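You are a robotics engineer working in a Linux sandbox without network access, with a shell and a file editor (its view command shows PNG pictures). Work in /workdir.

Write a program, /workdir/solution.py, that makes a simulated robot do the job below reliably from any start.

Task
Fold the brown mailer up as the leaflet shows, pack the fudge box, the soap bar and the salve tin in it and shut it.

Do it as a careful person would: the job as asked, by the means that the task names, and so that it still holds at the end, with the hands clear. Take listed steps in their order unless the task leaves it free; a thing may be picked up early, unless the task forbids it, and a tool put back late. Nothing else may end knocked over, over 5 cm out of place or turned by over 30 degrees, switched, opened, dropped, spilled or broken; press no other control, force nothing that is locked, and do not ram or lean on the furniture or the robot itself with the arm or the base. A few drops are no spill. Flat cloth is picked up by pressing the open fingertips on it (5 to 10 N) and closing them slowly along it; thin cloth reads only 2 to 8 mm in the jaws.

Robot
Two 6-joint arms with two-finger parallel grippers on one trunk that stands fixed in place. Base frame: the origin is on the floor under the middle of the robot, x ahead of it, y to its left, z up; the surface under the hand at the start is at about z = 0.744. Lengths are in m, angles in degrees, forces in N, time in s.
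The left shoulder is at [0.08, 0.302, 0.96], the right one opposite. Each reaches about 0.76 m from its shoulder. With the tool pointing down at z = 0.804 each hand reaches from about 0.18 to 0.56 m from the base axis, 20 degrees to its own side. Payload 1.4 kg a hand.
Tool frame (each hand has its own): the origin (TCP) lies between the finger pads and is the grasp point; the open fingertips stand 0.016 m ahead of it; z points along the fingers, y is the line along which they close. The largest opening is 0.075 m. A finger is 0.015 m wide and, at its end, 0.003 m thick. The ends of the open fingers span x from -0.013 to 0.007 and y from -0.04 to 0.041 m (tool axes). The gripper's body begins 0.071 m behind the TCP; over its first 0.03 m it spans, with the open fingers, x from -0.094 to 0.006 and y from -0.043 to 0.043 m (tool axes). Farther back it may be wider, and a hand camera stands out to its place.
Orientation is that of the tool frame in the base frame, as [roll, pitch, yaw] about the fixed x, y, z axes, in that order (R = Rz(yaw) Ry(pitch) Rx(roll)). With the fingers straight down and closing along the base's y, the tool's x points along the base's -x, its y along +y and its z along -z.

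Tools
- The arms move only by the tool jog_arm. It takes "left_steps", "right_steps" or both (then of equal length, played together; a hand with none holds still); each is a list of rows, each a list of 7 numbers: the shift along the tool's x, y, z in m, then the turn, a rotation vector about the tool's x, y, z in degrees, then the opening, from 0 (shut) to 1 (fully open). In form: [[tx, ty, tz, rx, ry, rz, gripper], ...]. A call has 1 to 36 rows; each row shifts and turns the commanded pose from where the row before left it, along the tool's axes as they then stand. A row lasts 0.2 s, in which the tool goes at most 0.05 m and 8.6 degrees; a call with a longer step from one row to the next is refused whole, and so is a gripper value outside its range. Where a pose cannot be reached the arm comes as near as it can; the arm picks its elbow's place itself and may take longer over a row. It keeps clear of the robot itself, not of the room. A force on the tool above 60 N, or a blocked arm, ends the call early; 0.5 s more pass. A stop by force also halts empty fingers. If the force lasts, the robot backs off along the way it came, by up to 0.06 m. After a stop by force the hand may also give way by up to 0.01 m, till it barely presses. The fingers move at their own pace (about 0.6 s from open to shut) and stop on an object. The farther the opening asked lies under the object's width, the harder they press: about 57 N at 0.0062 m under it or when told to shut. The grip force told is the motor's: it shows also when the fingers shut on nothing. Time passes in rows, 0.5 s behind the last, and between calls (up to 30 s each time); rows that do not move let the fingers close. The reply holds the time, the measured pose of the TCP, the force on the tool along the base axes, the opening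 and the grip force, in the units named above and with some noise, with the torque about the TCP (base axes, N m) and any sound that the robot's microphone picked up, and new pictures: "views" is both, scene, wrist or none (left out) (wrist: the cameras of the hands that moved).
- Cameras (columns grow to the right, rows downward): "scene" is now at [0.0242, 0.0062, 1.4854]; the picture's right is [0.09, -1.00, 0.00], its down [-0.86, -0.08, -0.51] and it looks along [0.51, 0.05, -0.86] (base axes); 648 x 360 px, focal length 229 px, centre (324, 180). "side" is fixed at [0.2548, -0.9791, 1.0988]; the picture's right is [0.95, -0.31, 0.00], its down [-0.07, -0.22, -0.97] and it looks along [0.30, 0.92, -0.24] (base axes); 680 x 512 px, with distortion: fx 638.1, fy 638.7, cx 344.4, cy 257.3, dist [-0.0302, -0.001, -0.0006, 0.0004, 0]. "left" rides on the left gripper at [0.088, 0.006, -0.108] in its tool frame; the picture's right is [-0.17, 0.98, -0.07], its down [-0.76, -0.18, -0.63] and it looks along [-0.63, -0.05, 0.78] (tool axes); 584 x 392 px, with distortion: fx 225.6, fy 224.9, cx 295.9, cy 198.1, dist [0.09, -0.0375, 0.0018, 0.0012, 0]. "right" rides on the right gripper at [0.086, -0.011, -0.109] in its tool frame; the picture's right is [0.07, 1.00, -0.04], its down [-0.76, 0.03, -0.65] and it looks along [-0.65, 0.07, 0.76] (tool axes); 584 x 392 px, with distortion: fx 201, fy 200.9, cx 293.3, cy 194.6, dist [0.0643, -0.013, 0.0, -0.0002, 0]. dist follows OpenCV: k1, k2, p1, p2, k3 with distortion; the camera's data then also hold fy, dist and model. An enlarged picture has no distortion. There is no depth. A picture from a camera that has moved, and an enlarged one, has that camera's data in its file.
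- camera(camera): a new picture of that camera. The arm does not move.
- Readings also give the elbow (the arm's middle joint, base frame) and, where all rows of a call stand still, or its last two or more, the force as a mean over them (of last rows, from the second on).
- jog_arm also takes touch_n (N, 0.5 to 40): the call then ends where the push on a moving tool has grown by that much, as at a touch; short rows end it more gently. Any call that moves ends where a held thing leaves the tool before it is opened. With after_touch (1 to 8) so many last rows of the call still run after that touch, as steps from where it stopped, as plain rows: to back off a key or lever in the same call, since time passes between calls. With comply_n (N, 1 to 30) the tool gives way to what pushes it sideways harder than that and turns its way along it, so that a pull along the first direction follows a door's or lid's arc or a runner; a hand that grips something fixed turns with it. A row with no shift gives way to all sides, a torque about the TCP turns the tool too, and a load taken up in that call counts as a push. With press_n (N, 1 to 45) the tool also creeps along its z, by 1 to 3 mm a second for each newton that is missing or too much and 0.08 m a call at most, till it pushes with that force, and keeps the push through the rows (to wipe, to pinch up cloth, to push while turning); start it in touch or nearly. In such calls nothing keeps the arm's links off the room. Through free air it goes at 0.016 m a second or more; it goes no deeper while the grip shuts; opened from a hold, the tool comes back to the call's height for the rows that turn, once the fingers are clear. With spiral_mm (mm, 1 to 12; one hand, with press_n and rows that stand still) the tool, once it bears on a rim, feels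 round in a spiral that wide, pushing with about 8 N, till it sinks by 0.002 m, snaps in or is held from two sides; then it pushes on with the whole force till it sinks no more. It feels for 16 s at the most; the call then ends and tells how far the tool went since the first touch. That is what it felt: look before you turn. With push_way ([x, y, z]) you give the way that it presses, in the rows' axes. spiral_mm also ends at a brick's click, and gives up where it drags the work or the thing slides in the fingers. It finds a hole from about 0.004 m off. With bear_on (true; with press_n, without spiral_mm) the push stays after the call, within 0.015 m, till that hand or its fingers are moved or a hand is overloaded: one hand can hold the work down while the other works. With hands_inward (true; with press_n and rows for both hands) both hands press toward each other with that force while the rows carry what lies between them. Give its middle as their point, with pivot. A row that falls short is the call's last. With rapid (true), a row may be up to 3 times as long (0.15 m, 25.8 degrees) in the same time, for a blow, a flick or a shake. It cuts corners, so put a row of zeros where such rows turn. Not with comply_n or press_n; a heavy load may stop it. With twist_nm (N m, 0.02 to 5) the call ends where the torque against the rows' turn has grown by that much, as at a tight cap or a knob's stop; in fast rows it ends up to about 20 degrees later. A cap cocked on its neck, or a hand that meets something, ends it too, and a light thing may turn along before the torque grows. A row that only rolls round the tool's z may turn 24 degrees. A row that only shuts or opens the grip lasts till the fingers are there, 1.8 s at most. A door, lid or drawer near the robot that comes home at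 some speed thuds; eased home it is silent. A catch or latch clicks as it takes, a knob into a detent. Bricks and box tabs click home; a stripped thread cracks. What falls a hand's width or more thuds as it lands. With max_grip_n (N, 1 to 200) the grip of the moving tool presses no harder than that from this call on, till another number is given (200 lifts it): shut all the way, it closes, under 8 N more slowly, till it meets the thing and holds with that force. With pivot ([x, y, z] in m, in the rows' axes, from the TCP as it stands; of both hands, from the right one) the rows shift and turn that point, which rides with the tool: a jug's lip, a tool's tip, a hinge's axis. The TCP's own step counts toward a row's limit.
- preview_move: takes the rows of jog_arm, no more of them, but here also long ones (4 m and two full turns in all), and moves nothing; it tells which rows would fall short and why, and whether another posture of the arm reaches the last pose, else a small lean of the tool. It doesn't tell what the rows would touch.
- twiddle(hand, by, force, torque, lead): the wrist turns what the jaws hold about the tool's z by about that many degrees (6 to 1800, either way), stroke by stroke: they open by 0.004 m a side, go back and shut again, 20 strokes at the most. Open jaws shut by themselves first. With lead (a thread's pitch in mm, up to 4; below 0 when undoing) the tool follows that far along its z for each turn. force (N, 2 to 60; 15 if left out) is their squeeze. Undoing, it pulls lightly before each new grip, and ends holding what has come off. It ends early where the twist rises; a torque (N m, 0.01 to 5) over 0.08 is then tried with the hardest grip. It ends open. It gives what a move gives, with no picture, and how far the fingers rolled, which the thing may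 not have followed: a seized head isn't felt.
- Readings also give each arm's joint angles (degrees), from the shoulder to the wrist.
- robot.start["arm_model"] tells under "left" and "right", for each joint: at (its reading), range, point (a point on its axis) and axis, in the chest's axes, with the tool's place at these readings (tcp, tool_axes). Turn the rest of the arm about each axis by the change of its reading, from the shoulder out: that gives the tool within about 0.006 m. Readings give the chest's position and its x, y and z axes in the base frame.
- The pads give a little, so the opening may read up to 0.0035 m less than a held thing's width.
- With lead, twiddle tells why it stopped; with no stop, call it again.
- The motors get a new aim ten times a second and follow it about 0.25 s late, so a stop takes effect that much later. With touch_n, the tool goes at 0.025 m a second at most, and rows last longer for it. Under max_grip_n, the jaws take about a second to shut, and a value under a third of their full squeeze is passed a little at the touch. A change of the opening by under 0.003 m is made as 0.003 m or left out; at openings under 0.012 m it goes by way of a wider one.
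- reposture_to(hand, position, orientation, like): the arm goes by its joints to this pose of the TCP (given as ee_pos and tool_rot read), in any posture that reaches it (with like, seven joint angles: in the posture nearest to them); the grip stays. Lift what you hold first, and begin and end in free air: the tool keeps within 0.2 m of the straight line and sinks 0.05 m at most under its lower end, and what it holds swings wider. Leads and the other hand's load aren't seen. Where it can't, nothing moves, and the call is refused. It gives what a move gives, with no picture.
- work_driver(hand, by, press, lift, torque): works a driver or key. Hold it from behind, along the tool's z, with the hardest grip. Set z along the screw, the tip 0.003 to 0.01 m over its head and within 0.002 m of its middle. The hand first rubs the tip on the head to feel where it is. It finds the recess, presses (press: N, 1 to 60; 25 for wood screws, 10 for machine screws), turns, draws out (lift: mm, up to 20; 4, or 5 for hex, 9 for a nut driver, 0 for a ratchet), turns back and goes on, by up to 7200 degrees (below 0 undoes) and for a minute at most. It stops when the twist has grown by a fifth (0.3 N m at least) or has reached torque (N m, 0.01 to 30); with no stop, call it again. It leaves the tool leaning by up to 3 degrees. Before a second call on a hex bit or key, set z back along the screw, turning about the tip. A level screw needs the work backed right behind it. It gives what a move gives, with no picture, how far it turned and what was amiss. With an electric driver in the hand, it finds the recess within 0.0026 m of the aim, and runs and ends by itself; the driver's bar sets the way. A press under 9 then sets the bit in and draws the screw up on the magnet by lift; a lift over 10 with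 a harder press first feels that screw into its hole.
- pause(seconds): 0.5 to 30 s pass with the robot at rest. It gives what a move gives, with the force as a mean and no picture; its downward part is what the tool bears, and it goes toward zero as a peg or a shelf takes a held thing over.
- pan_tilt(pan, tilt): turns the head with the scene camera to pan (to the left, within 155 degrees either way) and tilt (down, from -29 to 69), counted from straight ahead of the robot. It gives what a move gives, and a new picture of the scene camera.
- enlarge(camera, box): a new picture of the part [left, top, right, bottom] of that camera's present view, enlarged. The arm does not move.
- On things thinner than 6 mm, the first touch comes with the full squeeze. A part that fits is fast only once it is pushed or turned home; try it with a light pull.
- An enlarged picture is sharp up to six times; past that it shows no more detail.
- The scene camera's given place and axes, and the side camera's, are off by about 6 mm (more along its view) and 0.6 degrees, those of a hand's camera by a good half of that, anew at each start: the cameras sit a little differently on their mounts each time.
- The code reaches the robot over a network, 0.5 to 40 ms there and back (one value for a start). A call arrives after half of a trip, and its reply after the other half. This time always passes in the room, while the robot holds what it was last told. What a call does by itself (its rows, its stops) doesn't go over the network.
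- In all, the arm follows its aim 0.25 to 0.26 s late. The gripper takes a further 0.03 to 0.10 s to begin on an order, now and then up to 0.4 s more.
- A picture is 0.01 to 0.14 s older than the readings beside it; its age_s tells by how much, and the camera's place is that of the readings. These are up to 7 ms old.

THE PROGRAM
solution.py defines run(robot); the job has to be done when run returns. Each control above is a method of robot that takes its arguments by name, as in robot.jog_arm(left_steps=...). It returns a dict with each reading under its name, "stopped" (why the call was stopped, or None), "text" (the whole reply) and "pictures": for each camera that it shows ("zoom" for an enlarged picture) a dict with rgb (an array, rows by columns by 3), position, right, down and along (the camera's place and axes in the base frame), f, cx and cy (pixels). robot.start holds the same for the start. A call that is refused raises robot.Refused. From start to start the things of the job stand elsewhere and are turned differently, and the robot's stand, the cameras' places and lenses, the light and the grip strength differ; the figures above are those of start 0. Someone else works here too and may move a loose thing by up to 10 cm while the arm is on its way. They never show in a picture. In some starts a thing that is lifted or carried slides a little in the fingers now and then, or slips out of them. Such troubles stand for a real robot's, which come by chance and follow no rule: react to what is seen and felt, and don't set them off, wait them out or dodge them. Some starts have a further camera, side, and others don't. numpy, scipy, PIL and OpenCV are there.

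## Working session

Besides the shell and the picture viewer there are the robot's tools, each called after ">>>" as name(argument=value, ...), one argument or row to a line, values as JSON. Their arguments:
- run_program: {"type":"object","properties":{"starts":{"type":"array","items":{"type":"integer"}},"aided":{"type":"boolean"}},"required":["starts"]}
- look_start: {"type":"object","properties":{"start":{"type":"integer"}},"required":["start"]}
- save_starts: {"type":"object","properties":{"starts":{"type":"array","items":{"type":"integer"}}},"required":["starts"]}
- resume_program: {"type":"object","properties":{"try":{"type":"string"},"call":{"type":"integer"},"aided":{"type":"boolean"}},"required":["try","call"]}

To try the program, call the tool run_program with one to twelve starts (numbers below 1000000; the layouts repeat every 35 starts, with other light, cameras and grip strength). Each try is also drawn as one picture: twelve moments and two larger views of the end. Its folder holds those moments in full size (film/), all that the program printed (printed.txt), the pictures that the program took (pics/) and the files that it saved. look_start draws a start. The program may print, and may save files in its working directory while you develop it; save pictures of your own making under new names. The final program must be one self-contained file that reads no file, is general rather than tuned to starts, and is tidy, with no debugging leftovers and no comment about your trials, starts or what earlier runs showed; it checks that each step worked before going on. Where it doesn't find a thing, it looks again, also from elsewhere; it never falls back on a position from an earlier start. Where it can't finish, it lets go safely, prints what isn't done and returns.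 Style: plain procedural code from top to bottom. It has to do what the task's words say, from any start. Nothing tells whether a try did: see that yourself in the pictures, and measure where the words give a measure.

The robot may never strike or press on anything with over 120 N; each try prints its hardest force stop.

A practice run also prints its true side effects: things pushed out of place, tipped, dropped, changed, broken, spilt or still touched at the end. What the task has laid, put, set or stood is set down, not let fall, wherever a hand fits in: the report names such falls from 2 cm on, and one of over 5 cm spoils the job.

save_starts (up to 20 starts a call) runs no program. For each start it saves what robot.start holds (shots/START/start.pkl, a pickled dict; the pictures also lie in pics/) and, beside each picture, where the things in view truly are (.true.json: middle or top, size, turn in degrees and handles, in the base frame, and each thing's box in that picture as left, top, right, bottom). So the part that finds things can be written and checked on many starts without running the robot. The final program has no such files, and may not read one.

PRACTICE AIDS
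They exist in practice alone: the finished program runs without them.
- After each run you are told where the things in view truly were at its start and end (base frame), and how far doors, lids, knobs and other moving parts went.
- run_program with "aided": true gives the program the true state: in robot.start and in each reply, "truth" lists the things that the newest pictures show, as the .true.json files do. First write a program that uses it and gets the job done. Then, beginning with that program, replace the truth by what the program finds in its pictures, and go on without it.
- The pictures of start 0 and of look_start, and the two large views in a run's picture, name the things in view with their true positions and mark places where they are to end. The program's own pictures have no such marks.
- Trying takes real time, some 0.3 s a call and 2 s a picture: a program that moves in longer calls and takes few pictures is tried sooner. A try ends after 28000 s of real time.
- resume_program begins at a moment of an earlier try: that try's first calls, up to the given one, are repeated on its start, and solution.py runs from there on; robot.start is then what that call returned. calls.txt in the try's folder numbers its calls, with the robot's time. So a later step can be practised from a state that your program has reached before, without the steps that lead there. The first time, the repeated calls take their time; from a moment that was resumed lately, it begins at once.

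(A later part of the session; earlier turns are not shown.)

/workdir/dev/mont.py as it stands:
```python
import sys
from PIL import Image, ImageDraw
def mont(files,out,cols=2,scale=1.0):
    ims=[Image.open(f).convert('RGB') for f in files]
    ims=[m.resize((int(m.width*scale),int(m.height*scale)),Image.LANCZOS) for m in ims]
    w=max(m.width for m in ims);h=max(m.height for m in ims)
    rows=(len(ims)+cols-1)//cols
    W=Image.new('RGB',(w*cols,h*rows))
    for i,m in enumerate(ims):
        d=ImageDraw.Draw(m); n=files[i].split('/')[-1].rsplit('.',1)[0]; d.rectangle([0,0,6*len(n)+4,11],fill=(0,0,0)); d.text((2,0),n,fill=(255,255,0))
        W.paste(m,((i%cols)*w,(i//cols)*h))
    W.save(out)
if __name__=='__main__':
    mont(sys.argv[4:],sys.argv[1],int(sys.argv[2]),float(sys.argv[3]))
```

```bash
cd /workdir && cat > dev/kin0.py <<'E'
import numpy as np,pickle
from scipy.spatial.transform import Rotation as Rot
np.set_printoptions(precision=4,suppress=True,linewidth=150)
for s in (0,1,6):
  d=pickle.load(open(f'/workdir/shots/{s}/start.pkl','rb'))
  for h in ('left','right'):
    m=d['arm_model'][h]
    q=np.array([0,0,0,90,90,90,0.])
    P=np.array(m['point']+[m['tcp']]);A=np.array(m['axis']+m['tool_axes'])
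    for i in range(7):
        if i==2: continue
        R=Rot.from_rotvec(A[i]/np.linalg.norm(A[i])*np.radians(q[i]-m['at'][i])).as_matrix()
        P[i+1:]=(P[i+1:]-P[i])@R.T+P[i];A[i+1:]=A[i+1:]@R.T
    print(s,h);print(np.c_[P,A[:8]]); print(A[7:].ravel())
for s in range(35):
  d=pickle.load(open(f'/workdir/shots/{s}/start.pkl','rb'))
  print(s,d['left_ee_pos'],d['left_tool_rot'],d['right_ee_pos'],d['right_tool_rot'],d['pictures']['scene']['position'],d['pictures']['scene']['f'],d['pictures']['left']['f'],d['pictures']['right']['f'],d['pictures']['side']['position'])
E
python3 dev/kin0.py
```

```text
0 left
[[ 0.06    0.3    -0.0409  0.      0.     -1.    ]
 [ 0.08    0.3     0.     -0.0001  1.      0.    ]
 [ 0.08    0.3     0.      0.      0.      0.    ]
 [ 0.0799  0.2999  0.264  -0.0001  1.      0.    ]
 [ 0.325   0.3     0.324  -0.0001  1.      0.    ]
 [ 0.3644  0.3     0.25    1.      0.0001  0.0001]
 [ 0.325   0.3     0.2147 -0.0001  0.0001  1.    ]
 [ 0.281   0.3     0.0837 -1.     -0.0001 -0.0002]]
[-1.     -0.0001 -0.0002 -0.0001  1.     -0.      0.0001 -0.0001 -1.    ]
0 right
[[ 0.06   -0.3    -0.0409  0.      0.      1.    ]
 [ 0.08   -0.3     0.     -0.      1.      0.    ]
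 [ 0.08   -0.3     0.      0.      0.      0.    ]
 [ 0.08   -0.3     0.2639 -0.      1.      0.    ]
 [ 0.325  -0.3     0.324  -0.      1.     -0.    ]
 [ 0.3645 -0.3     0.25   -1.     -0.0001  0.0001]
 [ 0.325  -0.3     0.2147 -0.0001 -0.     -1.    ]
 [ 0.281  -0.3     0.0837 -1.0001 -0.0001  0.0001]]
[-1.0001 -0.0001  0.0001 -0.0001  1.     -0.0001 -0.0001 -0.     -1.    ]
1 left
[[ 0.06    0.3    -0.0409  0.      0.     -1.    ]
 [ 0.08    0.3     0.     -0.0001  1.      0.    ]
 [ 0.08    0.3     0.      0.      0.      0.    ]
 [ 0.08    0.3     0.264  -0.0001  1.      0.    ]
 [ 0.325   0.3     0.324  -0.0001  1.      0.    ]
 [ 0.3645  0.3     0.25    1.      0.0001  0.0001]
 [ 0.325   0.3     0.2147 -0.      0.      1.    ]
 [ 0.281   0.3     0.0837 -1.     -0.0001 -0.    ]]
[-1.     -0.0001 -0.     -0.0001  1.     -0.      0.     -0.     -1.    ]
1 right
[[ 0.06   -0.3    -0.0409  0.      0.      1.    ]
 [ 0.08   -0.3     0.     -0.      1.      0.    ]
 [ 0.08   -0.3     0.      0.      0.      0.    ]
 [ 0.08   -0.3     0.264  -0.      1.      0.    ]
 [ 0.325  -0.3     0.324  -0.      1.      0.    ]
 [ 0.3645 -0.3     0.25   -1.     -0.     -0.0001]
 [ 0.325  -0.3     0.2147  0.      0.     -1.    ]
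 [ 0.281  -0.3     0.0837 -1.     -0.     -0.    ]]
[-1. -0. -0. -0.  1.  0.  0.  0. -1.]
6 left
[[ 0.06    0.3    -0.0409  0.      0.     -1.    ]
 [ 0.08    0.3    -0.     -0.      1.      0.    ]
 [ 0.08    0.3    -0.      0.      0.      0.    ]
 [ 0.08    0.2999  0.264  -0.      1.     -0.    ]
 [ 0.325   0.3     0.3241 -0.      1.     -0.    ]
 [ 0.3645  0.3     0.25    1.      0.      0.0001]
 [ 0.3249  0.3     0.2148 -0.0001 -0.0001  1.    ]
 [ 0.281   0.3     0.0837 -1.      0.0001 -0.0001]]
[-1.      0.0001 -0.0001  0.0001  1.      0.0001  0.0001  0.0001 -1.    ]
6 right
[[ 0.06   -0.3    -0.0409  0.      0.      1.    ]
 [ 0.08   -0.2999  0.      0.0001  1.      0.    ]
 [ 0.08   -0.2999  0.      0.      0.      0.    ]
 [ 0.08   -0.3     0.264   0.0001  1.      0.    ]
 [ 0.3249 -0.3     0.324   0.0001  1.      0.    ]
 [ 0.3645 -0.3     0.25   -1.      0.0001 -0.    ]
 [ 0.3249 -0.3     0.2147  0.0001  0.0001 -1.    ]
 [ 0.281  -0.3     0.0837 -1.      0.0001 -0.0001]]
[-1.      0.0001 -0.0001  0.0001  1.      0.0001  0.0001  0.0001 -1.    ]
0 [0.3573, 0.3443, 0.9553] [179.7, -0.2, 179.6] [0.2711, -0.002, 0.9548] [-179.5, -0.5, -179.8] [0.0242 0.0062 1.4854] 229.2 225.6 201.0 [ 0.2548 -0.9791  1.0988]
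1 [0.3611, 0.3316, 0.9583] [180.0, 0.0, 179.6] [0.2706, -0.0377, 0.9577] [-179.9, 0.0, -179.8] [0.0238 0.0011 1.4846] 242.8 209.4 221.0 [ 0.0016 -0.8376  1.1352]
2 [0.2808, 0.3684, 0.9619] [179.6, 0.2, 179.6] [0.2715, 0.0245, 0.96] [-179.6, 0.0, -179.7] [0.0185 0.0339 1.4879] 232.6 198.6 179.9 [ 0.1922 -0.8867  1.0825]
3 [0.3453, 0.1936, 0.9561] [179.8, 0.0, -179.9] [0.2653, -0.0642, 0.9937] [-179.8, 0.0, -179.9] [0.0197 0.004  1.481 ] 249.1 173.3 183.3 [ 0.141  -1.2368  1.392 ]
4 [0.3177, 0.2374, 0.9815] [179.8, 0.4, -179.9] [0.2714, -0.0178, 0.9429] [-179.9, -0.3, -179.8] [0.0195 0.0031 1.4806] 247.5 203.1 181.8 [ 0.1821 -1.3043  1.3219]
5 [0.3126, 0.1152, 0.952] [-179.7, -0.1, 179.9] [0.3117, -0.1184, 0.9836] [179.9, -0.3, 180.0] [ 0.019  -0.0097  1.4809] 248.7 248.0 213.1 [0.1499 1.2675 1.1591]
6 [0.2344, 0.4918, 1.0177] [179.2, 0.1, -179.9] [0.3173, -0.1018, 0.9447] [179.7, -0.2, -179.9] [ 0.026  -0.0159  1.4889] 284.4 201.5 216.7 [ 0.3942 -1.2186  1.3638]
7 [0.3531, 0.1782, 0.9595] [-179.9, 0.0, -179.8] [0.3081, -0.1262, 0.9593] [179.7, -0.3, -179.8] [ 0.0205 -0.0135  1.4829] 226.6 171.4 183.5 [-0.0953 -0.9048  1.1815]
8 [0.3204, 0.2291, 1.0105] [-179.8, -0.2, -180.0] [0.2726, -0.0162, 0.9499] [-179.8, 0.0, -179.8] [0.03   0.02   1.4947] 220.3 194.2 189.4 [0.0659 1.3269 1.3798]
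9 [0.2925, 0.1603, 1.0187] [-179.9, -0.3, 180.0] [0.3213, -0.0881, 0.9602] [179.7, -0.2, -179.9] [0.0246 0.0098 1.4862] 256.7 210.4 218.1 [ 0.1688 -1.3004  1.2173]
10 [0.3577, 0.1709, 0.9454] [-179.5, 0.4, -179.9] [0.2611, -0.0765, 0.9795] [179.6, -0.1, -179.9] [0.0212 0.0084 1.4828] 246.0 201.6 216.7 [-0.029  -1.3898  1.3102]
11 [0.2809, 0.1836, 1.0231] [-179.3, 0.9, 179.9] [0.2724, -0.0241, 0.9443] [-179.9, 0.2, -179.9] [ 0.022  -0.0034  1.4831] 255.9 207.5 220.3 [ 0.0011 -0.9029  1.136 ]
12 [0.3591, 0.1653, 0.9469] [179.8, 0.1, 179.9] [0.2959, -0.1551, 0.9879] [179.6, -0.1, 179.9] [ 0.0253 -0.0017  1.4862] 231.2 206.4 189.3 [-0.0942 -0.9911  1.0569]
13 [0.3168, 0.1027, 0.9599] [-179.6, -0.1, 179.8] [0.3389, -0.2014, 0.9827] [179.8, -0.4, 179.9] [0.0208 0.0104 1.4826] 266.7 212.7 236.2 [0.1526 0.8682 1.1749]
14 [0.3297, 0.2601, 0.9567] [-179.9, -0.2, -179.9] [0.2695, -0.0429, 0.9572] [179.4, 0.0, -179.8] [0.017  0.0158 1.4802] 251.6 201.6 189.5 [ 0.1918 -1.2619  1.1371]
15 [0.303, 0.3881, 0.96] [179.7, -0.1, 179.6] [0.2686, 0.029, 0.9585] [-178.8, -0.5, -179.7] [0.0214 0.0044 1.4826] 217.6 197.7 191.0 [-0.1318  0.8376  1.1507]
16 [0.2854, 0.1744, 1.0183] [179.7, -0.1, -180.0] [0.266, -0.067, 0.9938] [179.4, 0.4, -179.8] [0.0156 0.0185 1.4797] 269.3 222.9 176.5 [ 0.131  -0.8959  1.1653]
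17 [0.3232, 0.2276, 0.945] [180.0, 0.1, -180.0] [0.2724, -0.0286, 0.9439] [-179.8, 0.1, -180.0] [ 0.0181 -0.004   1.4796] 291.8 174.0 174.7 [-0.0075 -0.8523  1.2862]
18 [0.1975, 0.5224, 1.0162] [179.0, -0.4, -179.9] [0.2717, -0.0084, 0.9592] [179.8, -0.3, -179.8] [0.0218 0.0135 1.484 ] 259.0 184.8 199.1 [-0.1239 -1.1323  1.3871]
19 [0.2953, 0.2608, 0.9602] [-179.7, -0.2, -179.9] [0.2671, -0.0553, 0.9797] [-179.7, -0.2, -179.9] [ 0.0163 -0.0045  1.4781] 283.1 168.5 227.0 [0.6822 0.8642 1.1838]
20 [0.2463, 0.48, 0.9716] [179.1, -0.1, -180.0] [0.3118, -0.1218, 0.9855] [-180.0, 0.2, -179.9] [0.0276 0.0002 1.4887] 266.0 214.1 202.8 [ 0.1475 -1.3872  1.1113]
21 [0.3489, 0.3126, 0.9572] [179.7, 0.2, 179.5] [0.2697, -0.0143, 0.9558] [-179.1, -0.8, -179.9] [0.0082 0.0313 1.4782] 225.7 194.7 179.5 [0.5614 1.0104 1.1203]
22 [0.3582, 0.1653, 0.943] [-179.9, -0.1, 179.9] [0.2616, -0.0806, 1.0102] [-179.8, 0.1, -179.9] [0.0191 0.0003 1.4803] 284.6 180.9 200.6 [ 0.2888 -0.8993  1.2105]
23 [0.3148, 0.1142, 0.9517] [179.6, 0.0, -179.9] [0.3592, -0.1621, 0.9516] [179.8, -0.3, -179.9] [0.012  0.0024 1.4747] 215.8 196.7 192.4 [ 0.025  -1.0384  1.2761]
24 [0.2916, 0.1626, 1.0239] [-180.0, -0.3, -180.0] [0.3149, -0.1013, 0.942] [-179.5, -1.0, -179.9] [0.0127 0.0099 1.4758] 245.7 203.4 221.2 [ 0.1158 -1.0564  1.198 ]
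25 [0.3255, 0.0784, 0.9533] [179.6, -0.1, -179.9] [0.3338, -0.2093, 0.9921] [179.7, -0.3, -179.9] [ 0.019  -0.0085  1.4808] 278.7 180.4 192.3 [-0.0833 -1.3781  1.1879]
26 [0.3003, 0.2573, 0.9478] [179.9, 0.2, -180.0] [0.2685, -0.0504, 0.9471] [-179.9, 0.1, -179.7] [0.0273 0.0222 1.4923] 249.0 232.5 177.7 [-0.0177 -0.8126  1.2303]
27 [0.2986, 0.1485, 0.991] [-179.9, -0.4, -180.0] [0.3214, -0.0876, 0.9536] [179.7, -0.2, -179.9] [0.0167 0.0003 1.4783] 295.8 159.1 210.5 [0.7087 1.1291 1.3924]
28 [0.2689, 0.0427, 0.9824] [-179.4, 0.0, 179.8] [0.3161, -0.2875, 0.9448] [179.7, 0.1, -180.0] [ 0.0212 -0.0196  1.4849] 258.7 207.0 206.4 [ 0.0975 -1.063   1.2695]
29 [0.3107, 0.2461, 0.9932] [179.4, 0.1, -180.0] [0.273, 0.0032, 0.9601] [-179.7, 0.1, -179.9] [0.0232 0.0091 1.4847] 240.0 197.9 196.7 [0.0229 0.8629 1.112 ]
30 [0.3533, 0.3463, 0.9639] [-179.8, -0.2, 179.6] [0.2709, -0.0236, 0.9775] [179.9, -0.3, -179.8] [ 0.0119 -0.0052  1.4747] 235.0 197.5 200.9 [ 0.1435 -0.898   1.149 ]
31 [0.2954, 0.2638, 0.945] [180.0, 0.3, -179.8] [0.2702, -0.039, 0.9446] [-179.8, -0.1, -179.9] [0.0276 0.0025 1.4888] 279.2 207.9 184.2 [0.4054 1.3258 1.1212]
32 [0.3143, 0.2379, 0.9819] [-179.8, -0.4, -179.9] [0.2677, -0.0545, 0.9503] [-179.8, 0.0, -179.8] [ 0.0189 -0.0038  1.4803] 298.9 213.8 168.7 [ 0.0603 -0.9615  1.0862]
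33 [0.3354, 0.2049, 0.9496] [-179.8, -0.5, 179.8] [0.2569, -0.0893, 1.0153] [179.9, -0.3, -179.9] [ 0.022  -0.0024  1.4829] 298.1 243.5 211.3 [-0.0995 -1.0257  1.1376]
34 [0.3055, 0.1359, 0.9548] [179.7, 0.0, 179.9] [0.3433, -0.1948, 0.9543] [179.7, -0.2, 179.9] [ 0.0157 -0.018   1.4796] 217.0 203.8 165.2 [ 0.3455 -0.9668  1.2784]
```

```bash
cd /workdir && cat > dev/lib.py <<'E'
import numpy as np, cv2, pickle, time
from scipy.spatial.transform import Rotation as Rot
np.set_printoptions(precision=4,suppress=True,linewidth=170)
HANDS=('left','right')
SIDE={'left':1.0,'right':-1.0}
S={}
def unit(v):
    v=np.asarray(v,float); return v/np.linalg.norm(v)
def pose(p,R=None):
    T=np.eye(4); T[:3,3]=p
    if R is not None: T[:3,:3]=R
    return T
def rot(axis,deg): return Rot.from_rotvec(unit(axis)*np.radians(deg)).as_matrix()
X,Y,Z=np.eye(3)
def inv(T):
    return pose(-T[:3,:3].T@T[:3,3],T[:3,:3].T)
def app(T,p): return np.asarray(p,float)@T[:3,:3].T+T[:3,3]
def about(p,axis,deg):
    R=rot(axis,deg); p=np.asarray(p,float); return pose(p-R@p,R)
def frame(z,x=None,y=None):
    z=unit(z)
    if x is None: x=np.cross(y,z)
    x=unit(np.asarray(x,float)-z*(z@np.asarray(x,float))); return np.c_[x,np.cross(z,x),z]
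def wrap(a): return (a+180)%360-180
LO=np.array([-148,-88,2,-88,2,-118.]);HI=np.array([173,118,175,88,178,118.])
def ik(hand,T):
    s=SIDE[hand]; x,z=T[:3,0],T[:3,2]
    W=T[:3,3]-0.1663*z-0.044*x-np.array([0.06,0.3*s,0.96])
    az=np.arctan2(W[1],W[0]); e=np.array([np.cos(az),np.sin(az),0]); n=np.cross(Z,e)
    d=unit(z-n*(n@z)); P=W-0.074*d-0.02*e
    r,h=P@e,P[2]; L=np.hypot(r,h); a,b=0.264,np.hypot(0.245,0.06)
    c=(L*L-a*a-b*b)/(2*a*b)
    if abs(c)>1: return None
    bend=np.arccos(c)
    q2=np.degrees(np.arctan2(r,h)-np.arctan2(b*np.sin(bend),a+b*np.cos(bend)))
    q3=np.degrees(bend+np.arctan2(0.06,0.245))
    q4=wrap(np.degrees(np.arctan2(d@e,d[2]))-q2-q3)
    q5=90-s*np.degrees(np.arcsin(n@z))*-1
    a5=np.cross(d,n)
    x0=-a5; q6=np.degrees(np.arctan2(np.cross(x0,x)@z,x0@x))*-s
    return np.array([-s*np.degrees(az),q2,q3,q4,q5,q6])
def fk(hand,q,links=False):
    s=SIDE[hand]
    T1=pose([0.06,0.3*s,0.96],rot(Z,-s*q[0]))
    T2=T1@pose([0.02,0,0],rot(Y,q[1]))
    T3=T2@pose([0,0,0.264],rot(Y,q[2]-90))
    T4=T3@pose([0.245,0,0.06],rot(Y,q[3]-90))
    T5=T4@pose([0,0,-0.074],rot(X,s*(q[4]-90)))
    T6=T5@pose([0,0,0],rot(Z,s*q[5]))
    T=T6@pose([-0.044,0,-0.1663],np.diag([-1.,1,-1]))
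    return [T1,T2,T3,T4,T5,T6,T] if links else T
def margin(hand,T):
    q=ik(hand,T)
    if q is None: return -99
    return min((q-LO).min(),(HI-q).min(),q[2]-20)
def meas(hand,r=None):
    r=r or S['r']
    return pose(r[hand+'_ee_pos'],Rot.from_euler('xyz',r[hand+'_tool_rot'],degrees=True).as_matrix())
def joints(hand,r=None):
    r=r or S['r']; return np.delete(np.array(r[hand+'_joint angles']),2)
def diff(A,B):
    return B[:3,3]-A[:3,3],np.degrees(Rot.from_matrix(B[:3,:3]@A[:3,:3].T).as_rotvec())
def blend(A,B,u):
    d,w=diff(A,B); return pose(A[:3,3]+u*d,Rot.from_rotvec(np.radians(w)*u).as_matrix()@A[:3,:3])
def begin(robot):
    S['robot']=robot; S['r']=robot.start; S['n']=0
    S['cmd']={h:meas(h) for h in HANDS}; S['grip']={h:min(1,robot.start[h+'_opening']/0.075) for h in HANDS}
def call(name,**kw):
    r=getattr(S['robot'],name)(**kw); S['n']+=1
    if 'left_ee_pos' in r: S['r']=r
    return r
def play(paths,**kw):
    """paths: hand -> list of (pose, grip)"""
    n=max(len(p) for p in paths.values())
    for h in paths: paths[h]=list(paths[h])+[paths[h][-1]]*(n-len(paths[h]))
    for i in range(0,n,36):
        args={}
        for h,p in paths.items():
            rows=[]
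            for T,g in p[i:i+36]:
                D=inv(S['cmd'][h])@T
                rows.append([float(v) for v in (*D[:3,3],*np.degrees(Rot.from_matrix(D[:3,:3]).as_rotvec()),g)])
                S['cmd'][h]=T; S['grip'][h]=g
            args[h+'_steps']=rows
        r=call('jog_arm',**args,**kw)
        if r['stopped']:
            print('stopped:',r['stopped'])
            for h in paths: S['cmd'][h]=meas(h)
            break
    return r
def line(A,B,g,step=0.03,turn=8.0):
    d,w=diff(A,B); n=int(max(1,np.ceil(np.linalg.norm(d)/step),np.ceil(np.linalg.norm(w)/turn)))
    return [(blend(A,B,(i+1)/n),g) for i in range(n)]
def go(hand,Ts,g=None,step=0.03,turn=8.0,rest=0,**kw):
    if not isinstance(Ts,list): Ts=[Ts]
    g=S['grip'][hand] if g is None else g
    p=[];A=S['cmd'][hand]
    for T in Ts: p+=line(A,T,g,step,turn); A=T
    return play({hand:p+[p[-1]]*rest},**kw)
def show(hand,tag=''):
    d,w=diff(S['cmd'][hand],meas(hand)); r=S['r']
    print(f"{S['n']} {tag} {hand} pos {np.round(meas(hand)[:3,3]*1000,1)} err {np.round(d*1000,1)} {np.round(w,1)} F {r[hand+'_force']} open {r[hand+'_opening']}")
def project(pic,P):
    Q=(np.asarray(P,float)-pic['position'])@np.c_[pic['right'],pic['down'],pic['along']]
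    x,y=Q[...,0]/Q[...,2],Q[...,1]/Q[...,2]
    if pic.get('dist') is not None:
        k1,k2,p1,p2,k3=pic['dist']; r=x*x+y*y; k=1+r*(k1+r*(k2+r*k3))
        x,y=x*k+2*p1*x*y+p2*(r+2*x*x),y*k+p1*(r+2*y*y)+2*p2*x*y
    return np.stack([pic['f']*x+pic['cx'],pic.get('fy',pic['f'])*y+pic['cy']],-1)
def zoom(cam,P,half):
    pic=S['cams'][cam]; u=project(pic,P); h,w=pic['rgb'].shape[:2]
    k=max(pic['f']*half/np.linalg.norm(np.asarray(P)-pic['position']),h/12); kx=k*w/h
    cx=np.clip(u[0],kx,w-kx); cy=np.clip(u[1],k,h-k)
    return call('enlarge',camera=cam,box=[int(round(v)) for v in (cx-kx,cy-k,cx+kx,cy+k)])
E
python3 - <<'E'
import sys; sys.path.insert(0,'/workdir/dev')
from lib import *
for s in (0,3,6):
  d=pickle.load(open(f'/workdir/shots/{s}/start.pkl','rb'))
  for h in HANDS:
    print(joints(h,d),ik(h,meas(h,d)),diff(fk(h,joints(h,d)),meas(h,d)))
for h in HANDS:
    q=np.array([20,30,80,-20,50,70.]); print(ik(h,fk(h,q)))
E
cat > solution.py <<'E'
import sys; sys.path.insert(0,'/workdir/dev')
from lib import *
def run(robot):
    begin(robot); S['cams']=robot.start['pictures']
    go('left',fk('left',[-70,10,85,70,90,0])); show('left')
    go('right',fk('right',[-70,10,85,70,90,0])); show('right')
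    for i in range(4):
        go('right',S['cmd']['right'],rest=2); show('right')
    P=[]
    for x in (210,260):
      for y in (125,160,195):
        P.append(call('enlarge',camera='scene',box=[x,y,x+108,y+60]))
    pickle.dump(P,open('P.pkl','wb'))
    G=[]
    p=np.array([0.40,-0.45,0.90])
    for yaw in (-15,-60,-105,30,75):
        T=pose(p,rot(Z,yaw)@np.diag([-1.,1,-1]))
        for g in (1,0):
            r=go('right',T,g,rest=3); show('right')
            G.append((r,zoom('side',app(T,[-0.01,0,-0.08]),0.12),zoom('side',app(T,[-0.01,0,-0.02]),0.045),call('camera',camera='right')))
    print(r['text'])
    pickle.dump(G,open('G.pkl','wb'))
E
```

```text
[-7.2 16.1 91.8 72.3 90.3 -7.7] [-7.1884 16.0984 91.8011 72.2591 90.3238 -7.5884] (array([ 0.0002, -0.0001, -0.    ]), array([ 0.0292, -0.0386,  0.0998]))
[49.4 27.8 75.7 77.2 89.9 49.2] [49.4279 27.7963 75.7009 77.208  89.9479 49.2254] (array([-0.0001,  0.    , -0.    ]), array([-0.0353, -0.0332,  0.0031]))
[18.  16.5 91.1 72.5 90.2 18.2] [17.9854 16.4189 91.1689 72.4743 90.1901 18.0855] (array([-0.0002,  0.0002,  0.0001]), array([-0.0211, -0.0326, -0.0999]))
[43.5 15.9 83.3 80.9 90.1 43.3] [43.4857 15.9036 83.2858 80.948  90.1453 43.3858] (array([ 0.    , -0.0002,  0.    ]), array([-0.0586, -0.0043, -0.1001]))
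[-41.    4.   91.9  83.5  90.5 -40.9] [-40.9927   3.9868  91.868   83.5459  90.5393 -40.8948] (array([-0.0001, -0.    ,  0.0002]), array([ 0.0292,  0.0262, -0.0017]))
[33.2 19.8 89.3 70.9 89.6 33.1] [33.1816 19.8305 89.2765 70.8969 89.6395 33.0821] (array([ 0.0002, -0.0001, -0.0001]), array([-0.0351, -0.0185, -0.0005]))
[ 20.  30.  80. -20.  50.  70.]
[ 20.  30.  80. -20.  50.  70.]
```

>>> run_program(
  starts=[0],
  aided=true,
)

```text
start 0: the program ran to its end; ended at 37 s after 52 calls; force stops 0; side effects: none; picture: runs/006_start0/film.png
truly, at the start (base frame, m): brown mailer middle [0.446, 0.127, 0.745], turned 25.0 degrees; fudge box middle [0.326, 0.448, 0.754], turned 38.0 degrees; brown mailer inside top [0.444, 0.131, 0.747], turned 25.0 degrees; soap bar middle [0.573, 0.342, 0.754], turned -110.0 degrees; salve tin middle [0.327, -0.161, 0.754], turned -31.0 degrees; brown mailer left inner wall middle [0.263, 0.042, 0.745], turned to -0.0 degrees (shut 90.0, open 0.0); brown mailer tuck flap middle [0.333, 0.37, 0.745], turned to -0.0 degrees (shut 90.0, open 0.0); brown mailer left wall top middle [0.295, 0.057, 0.745], turned to -0.0 degrees (shut 90.0, open 0.0); brown mailer lid middle [0.369, 0.292, 0.745], turned to -0.0 degrees (shut 90.0, open 0.0); brown mailer left outer wall middle [0.327, 0.072, 0.745], turned to -0.0 degrees (shut 90.0, open 0.0); brown mailer left front ear middle [0.374, -0.006, 0.745], turned to -0.0 degrees (shut 90.0, open 0.0); brown mailer right lid wing middle [0.47, 0.339, 0.745], turned to 0.0 degrees (shut 90.0, open 0.0); brown mailer left lid wing middle [0.268, 0.245, 0.745], turned to 0.0 degrees (shut 90.0, open 0.0); brown mailer back wall middle [0.407, 0.21, 0.745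], turned to -0.0 degrees (shut 90.0, open 0.0); brown mailer left back ear middle [0.298, 0.158, 0.745], turned to 0.0 degrees (shut 90.0, open 0.0); brown mailer right back ear middle [0.518, 0.26, 0.745], turned to 0.0 degrees (shut 90.0, open 0.0)
truly, at the end (base frame, m): brown mailer middle [0.446, 0.127, 0.745], turned 25.0 degrees; fudge box middle [0.326, 0.448, 0.754], turned 38.0 degrees; brown mailer inside top [0.444, 0.131, 0.747], turned 25.0 degrees; soap bar middle [0.573, 0.342, 0.754], turned -110.0 degrees; salve tin middle [0.327, -0.161, 0.754], turned -31.0 degrees; brown mailer tuck flap middle [0.333, 0.37, 0.745], turned to -0.0 degrees (shut 90.0, open 0.0); leaflet middle [0.795, -0.336, 0.877], turned -98.0 degrees
truly, parts that move: brown mailer left inner wall turns from 90 (shut) to 0 (open) degrees: -0 at the start, -0 to -0 on the way, -0 at the end; brown mailer tuck flap turns from 90 (shut) to 0 (open) degrees: -0 at the start, -0 to -0 on the way, -0 at the end; brown mailer left wall top turns from 90 (shut) to 0 (open) degrees: -0 at the start, -0 to -0 on the way, -0 at the end; brown mailer lid turns from 90 (shut) to 0 (open) degrees: -0 at the start, -0 to -0 on the way, -0 at the end; brown mailer left outer wall turns from 90 (shut) to 0 (open) degrees: -0 at the start, -0 to -0 on the way, -0 at the end; brown mailer left front ear turns from 90 (shut) to 0 (open) degrees: -0 at the start, -0 to -0 on the way, -0 at the end; brown mailer right lid wing turns from 90 (shut) to 0 (open) degrees: 0 at the start, 0 to 0 on the way, 0 at the end; brown mailer left lid wing turns from 90 (shut) to 0 (open) degrees: 0 at the start, 0 to 0 on the way, 0 at the end
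s [ 173.6  614.  1014.9] err [-0.9 -0.6 -0. ] [0.2 0.3 0. ] F [-1.3, -3.0, -2.0] open 0.0751
2  right pos [ 174.  -612.3 1014.1] err [-0.5  2.3 -0.8] [-0.1  0.1 -0. ] F [-1.7, 5.1, -3.4] open 0.0751
3  right pos [ 174.1 -612.5 1014.7] err [-0.4  2.1 -0.2] [-0.3  0.1  0. ] F [-1.0, 2.1, -0.6] open 0.0751
4  right pos [ 174.1 -612.5 1014.7] err [-0.4  2.1 -0.2] [-0.3  0.1  0. ] F [0.5, 1.8, -0.7] open 0.0751
5  right pos [ 174.1 -612.5 1014.7] err [-0.4  2.1 -0.2] [-0.3  0.1  0. ] F [0.3, 1.6, -0.2] open 0.0751
6  right pos [ 174.1 -612.5 1014.7] err [-0.4  2.1 -0.2] [-0.3  0.1  0. ] F [-0.2, 0.9, -0.4] open 0.0751
13  right pos [ 398.8 -450.1  900.9] err [-1.2 -0.1  0.9] [-0.2 -0.1 -0.2] F [-1.0, 1.0, -0.2] open 0.0751
17  right pos [ 400.7 -450.3  900.5] err [ 0.7 -0.3  0.5] [ 0.  -0.  -0.1] F [-1.4, 0.5, -0.8] open 0.0
21  right pos [ 400.4 -449.5  898. ] err [ 0.4  0.5 -2. ] [0.1 0.3 0.3] F [1.3, -1.4, 0.4] open 0.0751
25  right pos [ 399.9 -450.4  898.5] err [-0.1 -0.4 -1.5] [0.1 0.3 0. ] F [1.4, -0.2, 1.0] open 0.0
29  right pos [ 399.5 -450.   898. ] err [-0.5  0.  -2. ] [0.2 0.4 0.6] F [1.9, -0.3, -0.3] open 0.0751
33  right pos [ 399.3 -449.7  898.2] err [-0.7  0.3 -1.8] [0.2 0.4 0.2] F [0.9, -0.2, -0.2] open 0.0
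37  right pos [ 398.9 -451.1  897.6] err [-1.1 -1.1 -2.4] [ 0.2  0.5 -0.3] F [0.9, -0.5, 0.2] open 0.0751
41  right pos [ 399.5 -450.1  898.4] err [-0.5 -0.1 -1.6] [ 0.2  0.3 -0.2] F [-0.5, 1.7, -0.6] open 0.0
45  right pos [ 399.6 -450.8  898.3] err [-0.4 -0.8 -1.7] [ 0.2  0.5 -0.4] F [0.5, -0.3, -0.1] open 0.0743
49  right pos [ 399.8 -450.4  898. ] err [-0.2 -0.4 -2. ] [ 0.1  0.2 -0.3] F [2.1, -0.3, 0.1] open 0.0
t: 37.3
left_ee_pos: [0.1737, 0.614, 1.015]
left_tool_rot: [179.7, 15.1, -110.2]
left_force: [-0.6, -0.5, -1.5]
left_mean force: [-0.57, -1.29, -0.98]
left_moment: [0.04, 0.01, 0.0]
left_opening: 0.0751
left_grasp_force: 0.0
left_joint angles: [-69.9, 9.7, 0.0, 85.3, 69.9, 90.3, -0.1]
left_elbow: [0.0819, 0.3609, 1.22]
right_ee_pos: [0.3998, -0.4504, 0.898]
right_tool_rot: [179.8, 0.0, -105.3]
right_force: [2.1, -0.3, 0.1]
right_mean force: [1.84, -0.49, 0.15]
right_moment: [-0.02, 0.0, -0.02]
right_opening: 0.0
right_grasp_force: 41.9
right_joint angles: [-17.1, 23.3, 0.0, 95.2, 61.7, 90.0, -91.8]
right_elbow: [0.1791, -0.3368, 1.202]
right joints allow a turn about the tool's z of: [220.0, -20.0]
chest position: [0.0001, -0.0001, 0.96]
chest axes: [[1.0, 0.0, 0.0], [0.0, 1.0, 0.0], [0.0, 0.0, 1.0]]
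head pan, tilt: [5.1, 59.2]
```

```bash
cd /workdir && R=runs/006_start0/pics; python3 dev/mont.py pics/m.png 3 0.8 $R/014_zoom.png $R/022_zoom.png $R/030_zoom.png $R/034_zoom.png $R/046_zoom.png $R/050_zoom.png;  python3 dev/mont.py pics/m2.png 3 0.8 $R/019_zoom.png $R/023_zoom.png $R/031_zoom.png $R/035_zoom.png $R/051_zoom.png $R/052_right.png
```

```text
Traceback (most recent call last):
  File "/workdir/dev/mont.py", line 14, in <module>
    mont(sys.argv[4:],sys.argv[1],int(sys.argv[2]),float(sys.argv[3]))
    ~~~~^^^^^^^^^^^^^^^^^^^^^^^^^^^^^^^^^^^^^^^^^^^^^^^^^^^^^^^^^^^^^^
  File "/workdir/dev/mont.py", line 4, in mont
    ims=[Image.open(f).convert('RGB') for f in files]
         ~~~~~~~~~~^^^
FileNotFoundError: [Errno 2] No such file or directory: 'runs/006_start0/pics/014_zoom.png'
Traceback (most recent call last):
  File "/workdir/dev/mont.py", line 14, in <module>
    mont(sys.argv[4:],sys.argv[1],int(sys.argv[2]),float(sys.argv[3]))
    ~~~~^^^^^^^^^^^^^^^^^^^^^^^^^^^^^^^^^^^^^^^^^^^^^^^^^^^^^^^^^^^^^^
  File "/workdir/dev/mont.py", line 4, in mont
    ims=[Image.open(f).convert('RGB') for f in files]
         ~~~~~~~~~~^^^
FileNotFoundError: [Errno 2] No such file or directory: 'runs/006_start0/pics/019_zoom.png'
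```

View /workdir/pics/m.png

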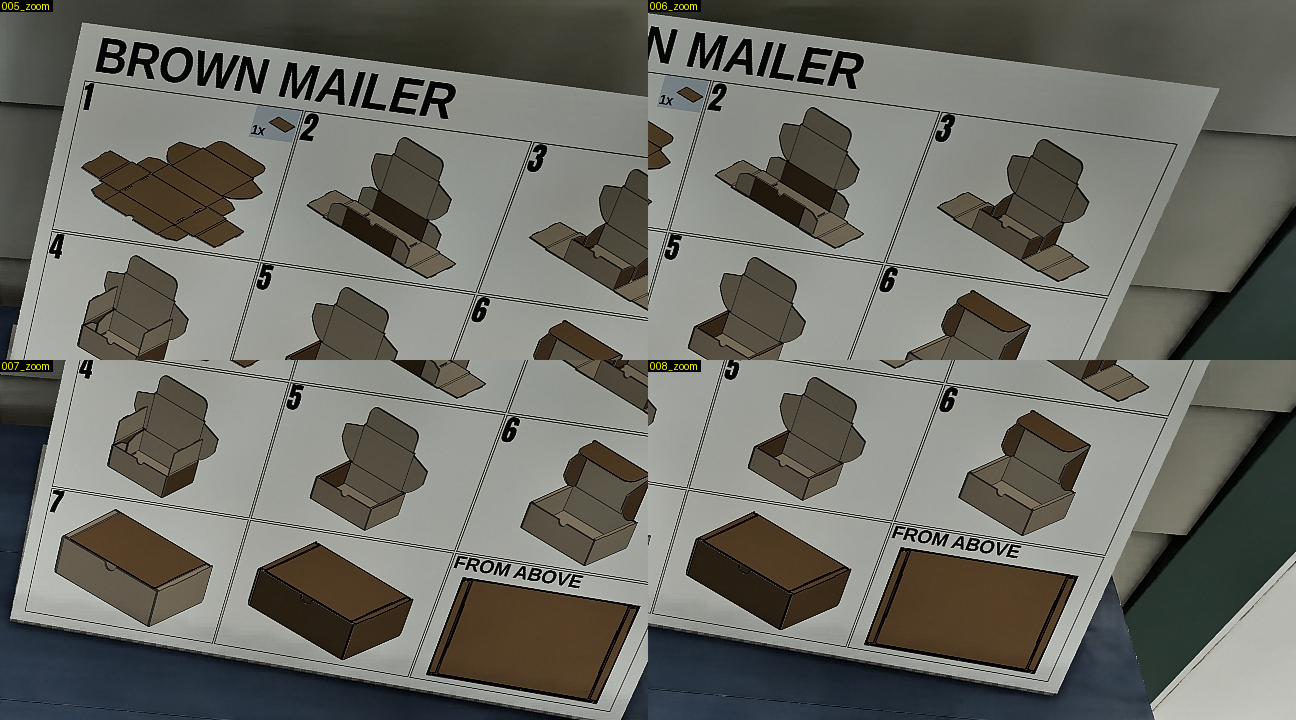

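View /workdir/pics/m2.png

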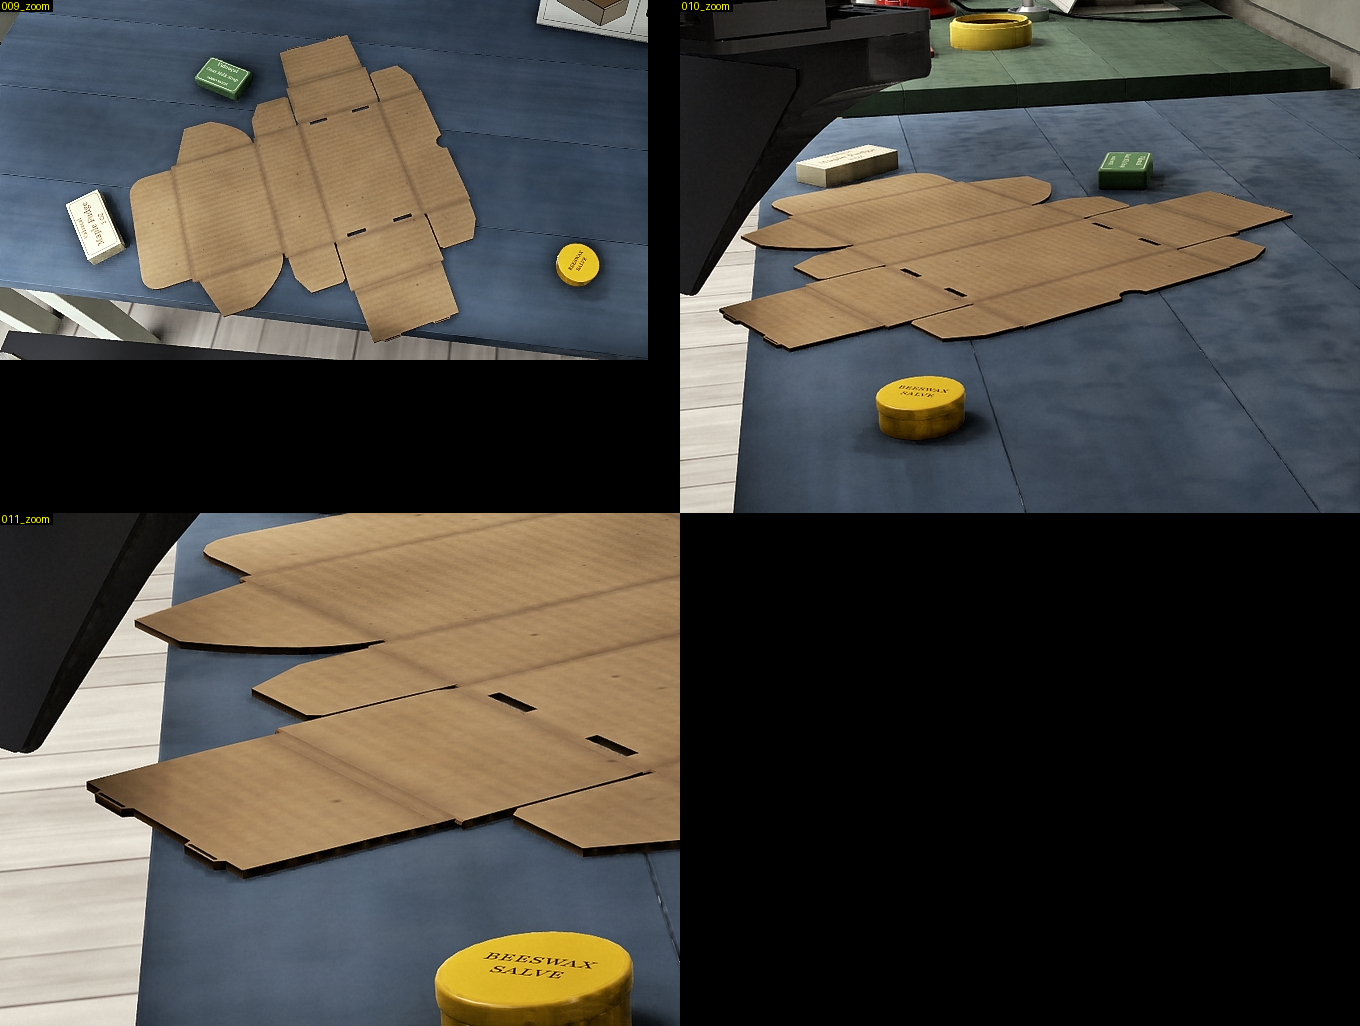

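```bash
cd /workdir && rm pics/*; ls runs/006_start0 runs/006_start0/pics | grep -v json | tr '\n' ' '; python3 - <<'E'
import sys; sys.path.insert(0,'/workdir/dev')
from lib import *
G=pickle.load(open('/workdir/runs/006_start0/G.pkl','rb'))
def im(g,k):
    p=list(g[k]['pictures'].values())[0]; I=p['rgb'].copy(); T=meas('right',g[0])
    for P,c in (([0,0,0],(255,0,0)),([0,0,0.016],(0,255,0)),([0,0,-0.071],(0,255,255))):
        cv2.circle(I,tuple(project(p,app(T,P)).astype(int)),3,c,-1)
    return cv2.resize(I,(510,384),interpolation=cv2.INTER_AREA)
A=np.vstack([np.hstack([im(G[i],1) for i in (0,2,4)]),np.hstack([im(G[i],1) for i in (5,8,9)]),np.hstack([im(G[i],2) for i in (1,5,9)])])
A=(255*(A/255.)**0.6).astype(np.uint8)
cv2.imwrite('/workdir/pics/m.png',A[...,::-1])
E
```

```text
runs/006_start0: G.pkl P.pkl calls.txt film film.png pics printed.txt solution.py  runs/006_start0/pics: 000_left.png 000_right.png 000_scene.png 000_side.png 008_zoom.png 009_zoom.png 010_zoom.png 011_zoom.png 012_zoom.png 013_zoom.png 016_zoom.png 017_zoom.png 018_right.png 020_zoom.png 021_zoom.png 022_right.png 024_zoom.png 025_zoom.png 026_right.png 029_zoom.png 030_zoom.png 031_right.png 033_zoom.png 034_zoom.png 035_right.png 037_zoom.png 038_zoom.png 039_right.png 042_zoom.png 043_zoom.png 044_right.png 046_zoom.png 047_zoom.png 048_right.png 050_zoom.png 051_zoom.png 052_right.png 055_zoom.png 056_zoom.png 057_right.png 
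```

View /workdir/pics/m.png

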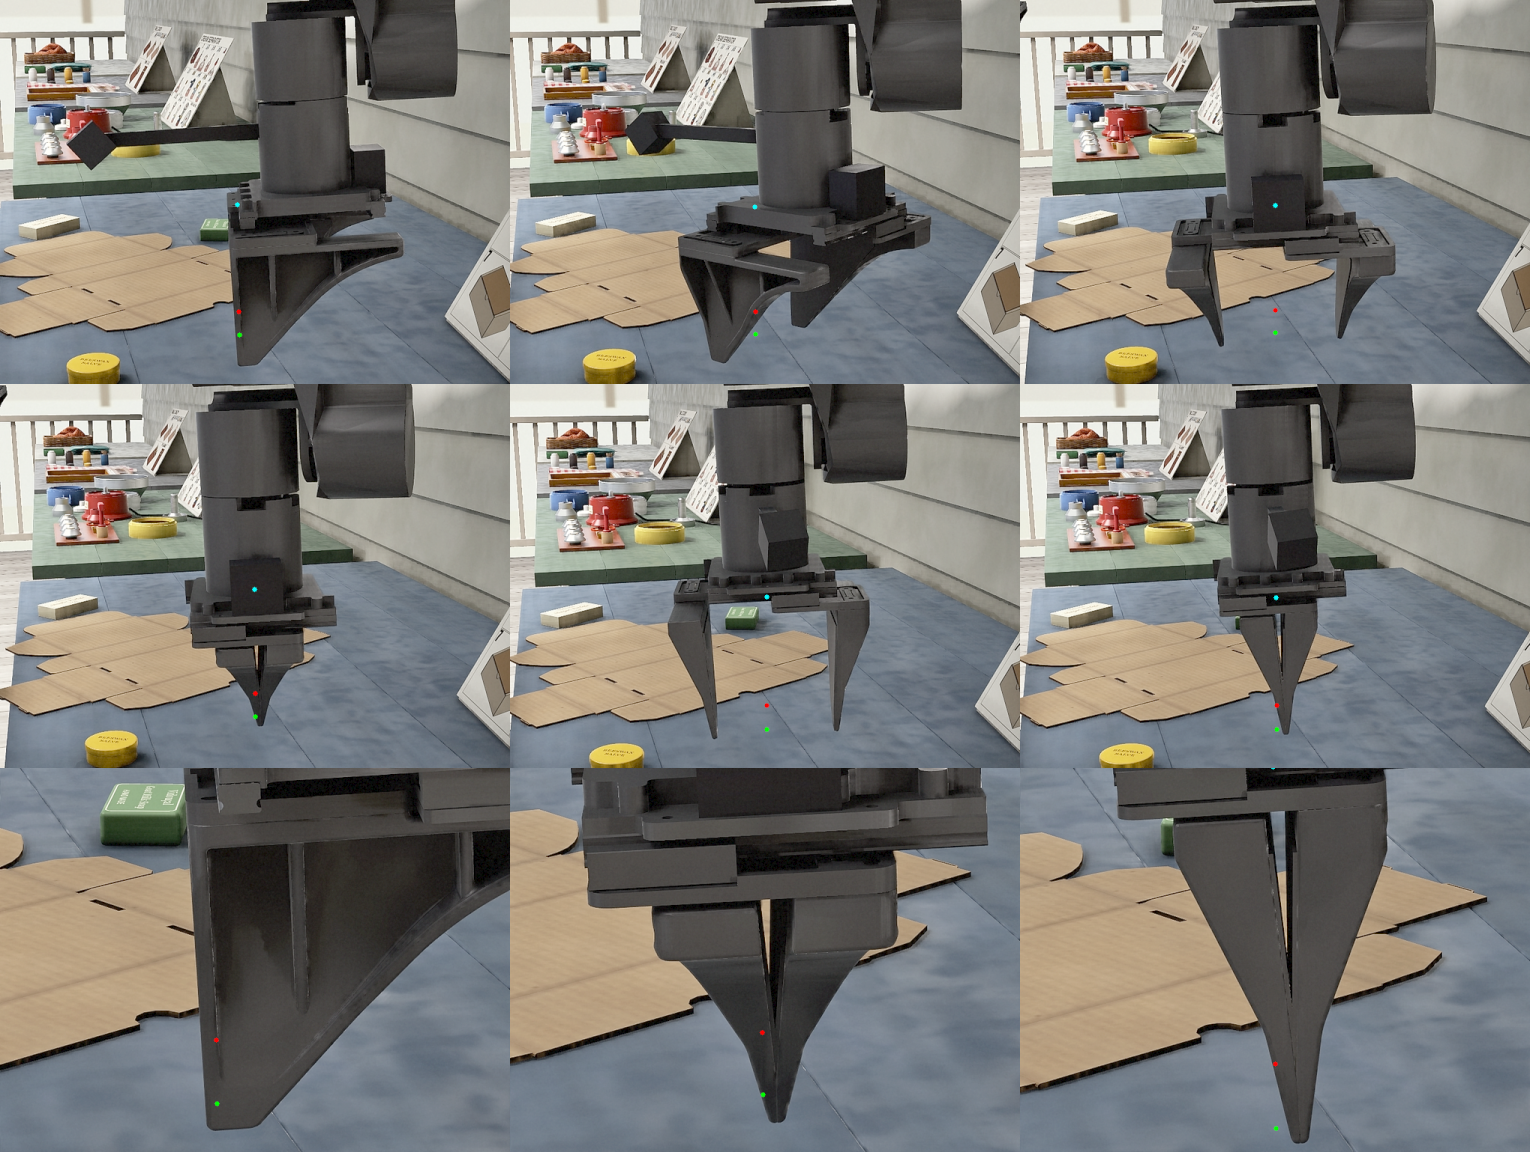

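```bash
cd /workdir && tail -3 runs/006_start0/calls.txt; python3 - <<'E'
import sys; sys.path.insert(0,'/workdir/dev')
from lib import *
P=pickle.load(open('/workdir/runs/006_start0/P.pkl','rb'))
print([k for k in P[0]]); print(P[0]['truth'][:2])
M=pose([0.446,0.127,0.747],rot(Z,24.9))
k=3
xs=np.arange(-250*k,250*k)/k/1000; ys=np.arange(310*k,-140*k,-1)/k/1000
G=np.stack([*np.meshgrid(xs,ys),np.zeros((len(ys),len(xs)))],-1)
out=np.zeros(G.shape); w=np.zeros(G.shape[:2])
for r in P:
    p=r['pictures']['zoom']; u=project(p,app(M,G)).astype(np.float32)-0.5
    I=cv2.remap(p['rgb'],u[...,0],u[...,1],cv2.INTER_CUBIC); m=(u[...,0]>2)&(u[...,0]<645)&(u[...,1]>2)&(u[...,1]<357)
    out[m]+=I[m]; w+=m
out=(out/np.maximum(w,1)[...,None]).astype(np.uint8)
np.save('/workdir/dev/rect.npy',out)
for v in range(-250,251,50):
    cv2.line(out,((v+250)*k,0),((v+250)*k,20),(255,255,0)); cv2.putText(out,str(v),((v+250)*k,35),0,0.5,(255,255,0))
for v in range(-100,301,50):
    cv2.line(out,(0,(310-v)*k),(20,(310-v)*k),(255,255,0)); cv2.putText(out,str(v),(22,(310-v)*k),0,0.5,(255,255,0))
cv2.imwrite('/workdir/pics/m.png',out[...,::-1])
E
```

```text
50 37.3 s enlarge
51 37.3 s enlarge
52 37.4 s camera
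['stopped', 'text', '6.00 times; it has an f, cx and cy of its own', 'truth', 'pictures']
[{'name': 'brown mailer', 'centre': [0.446, 0.127, 0.745], 'size': [0.196, 0.118, 0.003], 'yaw': 25.0, 'tilt': 0, 'foot_top_z': [0.744, 0.747]}, {'name': 'fudge box', 'centre': [0.326, 0.448, 0.754], 'size': [0.09, 0.042, 0.019], 'yaw': 38.0, 'tilt': 0, 'foot_top_z': [0.744, 0.763]}]
```

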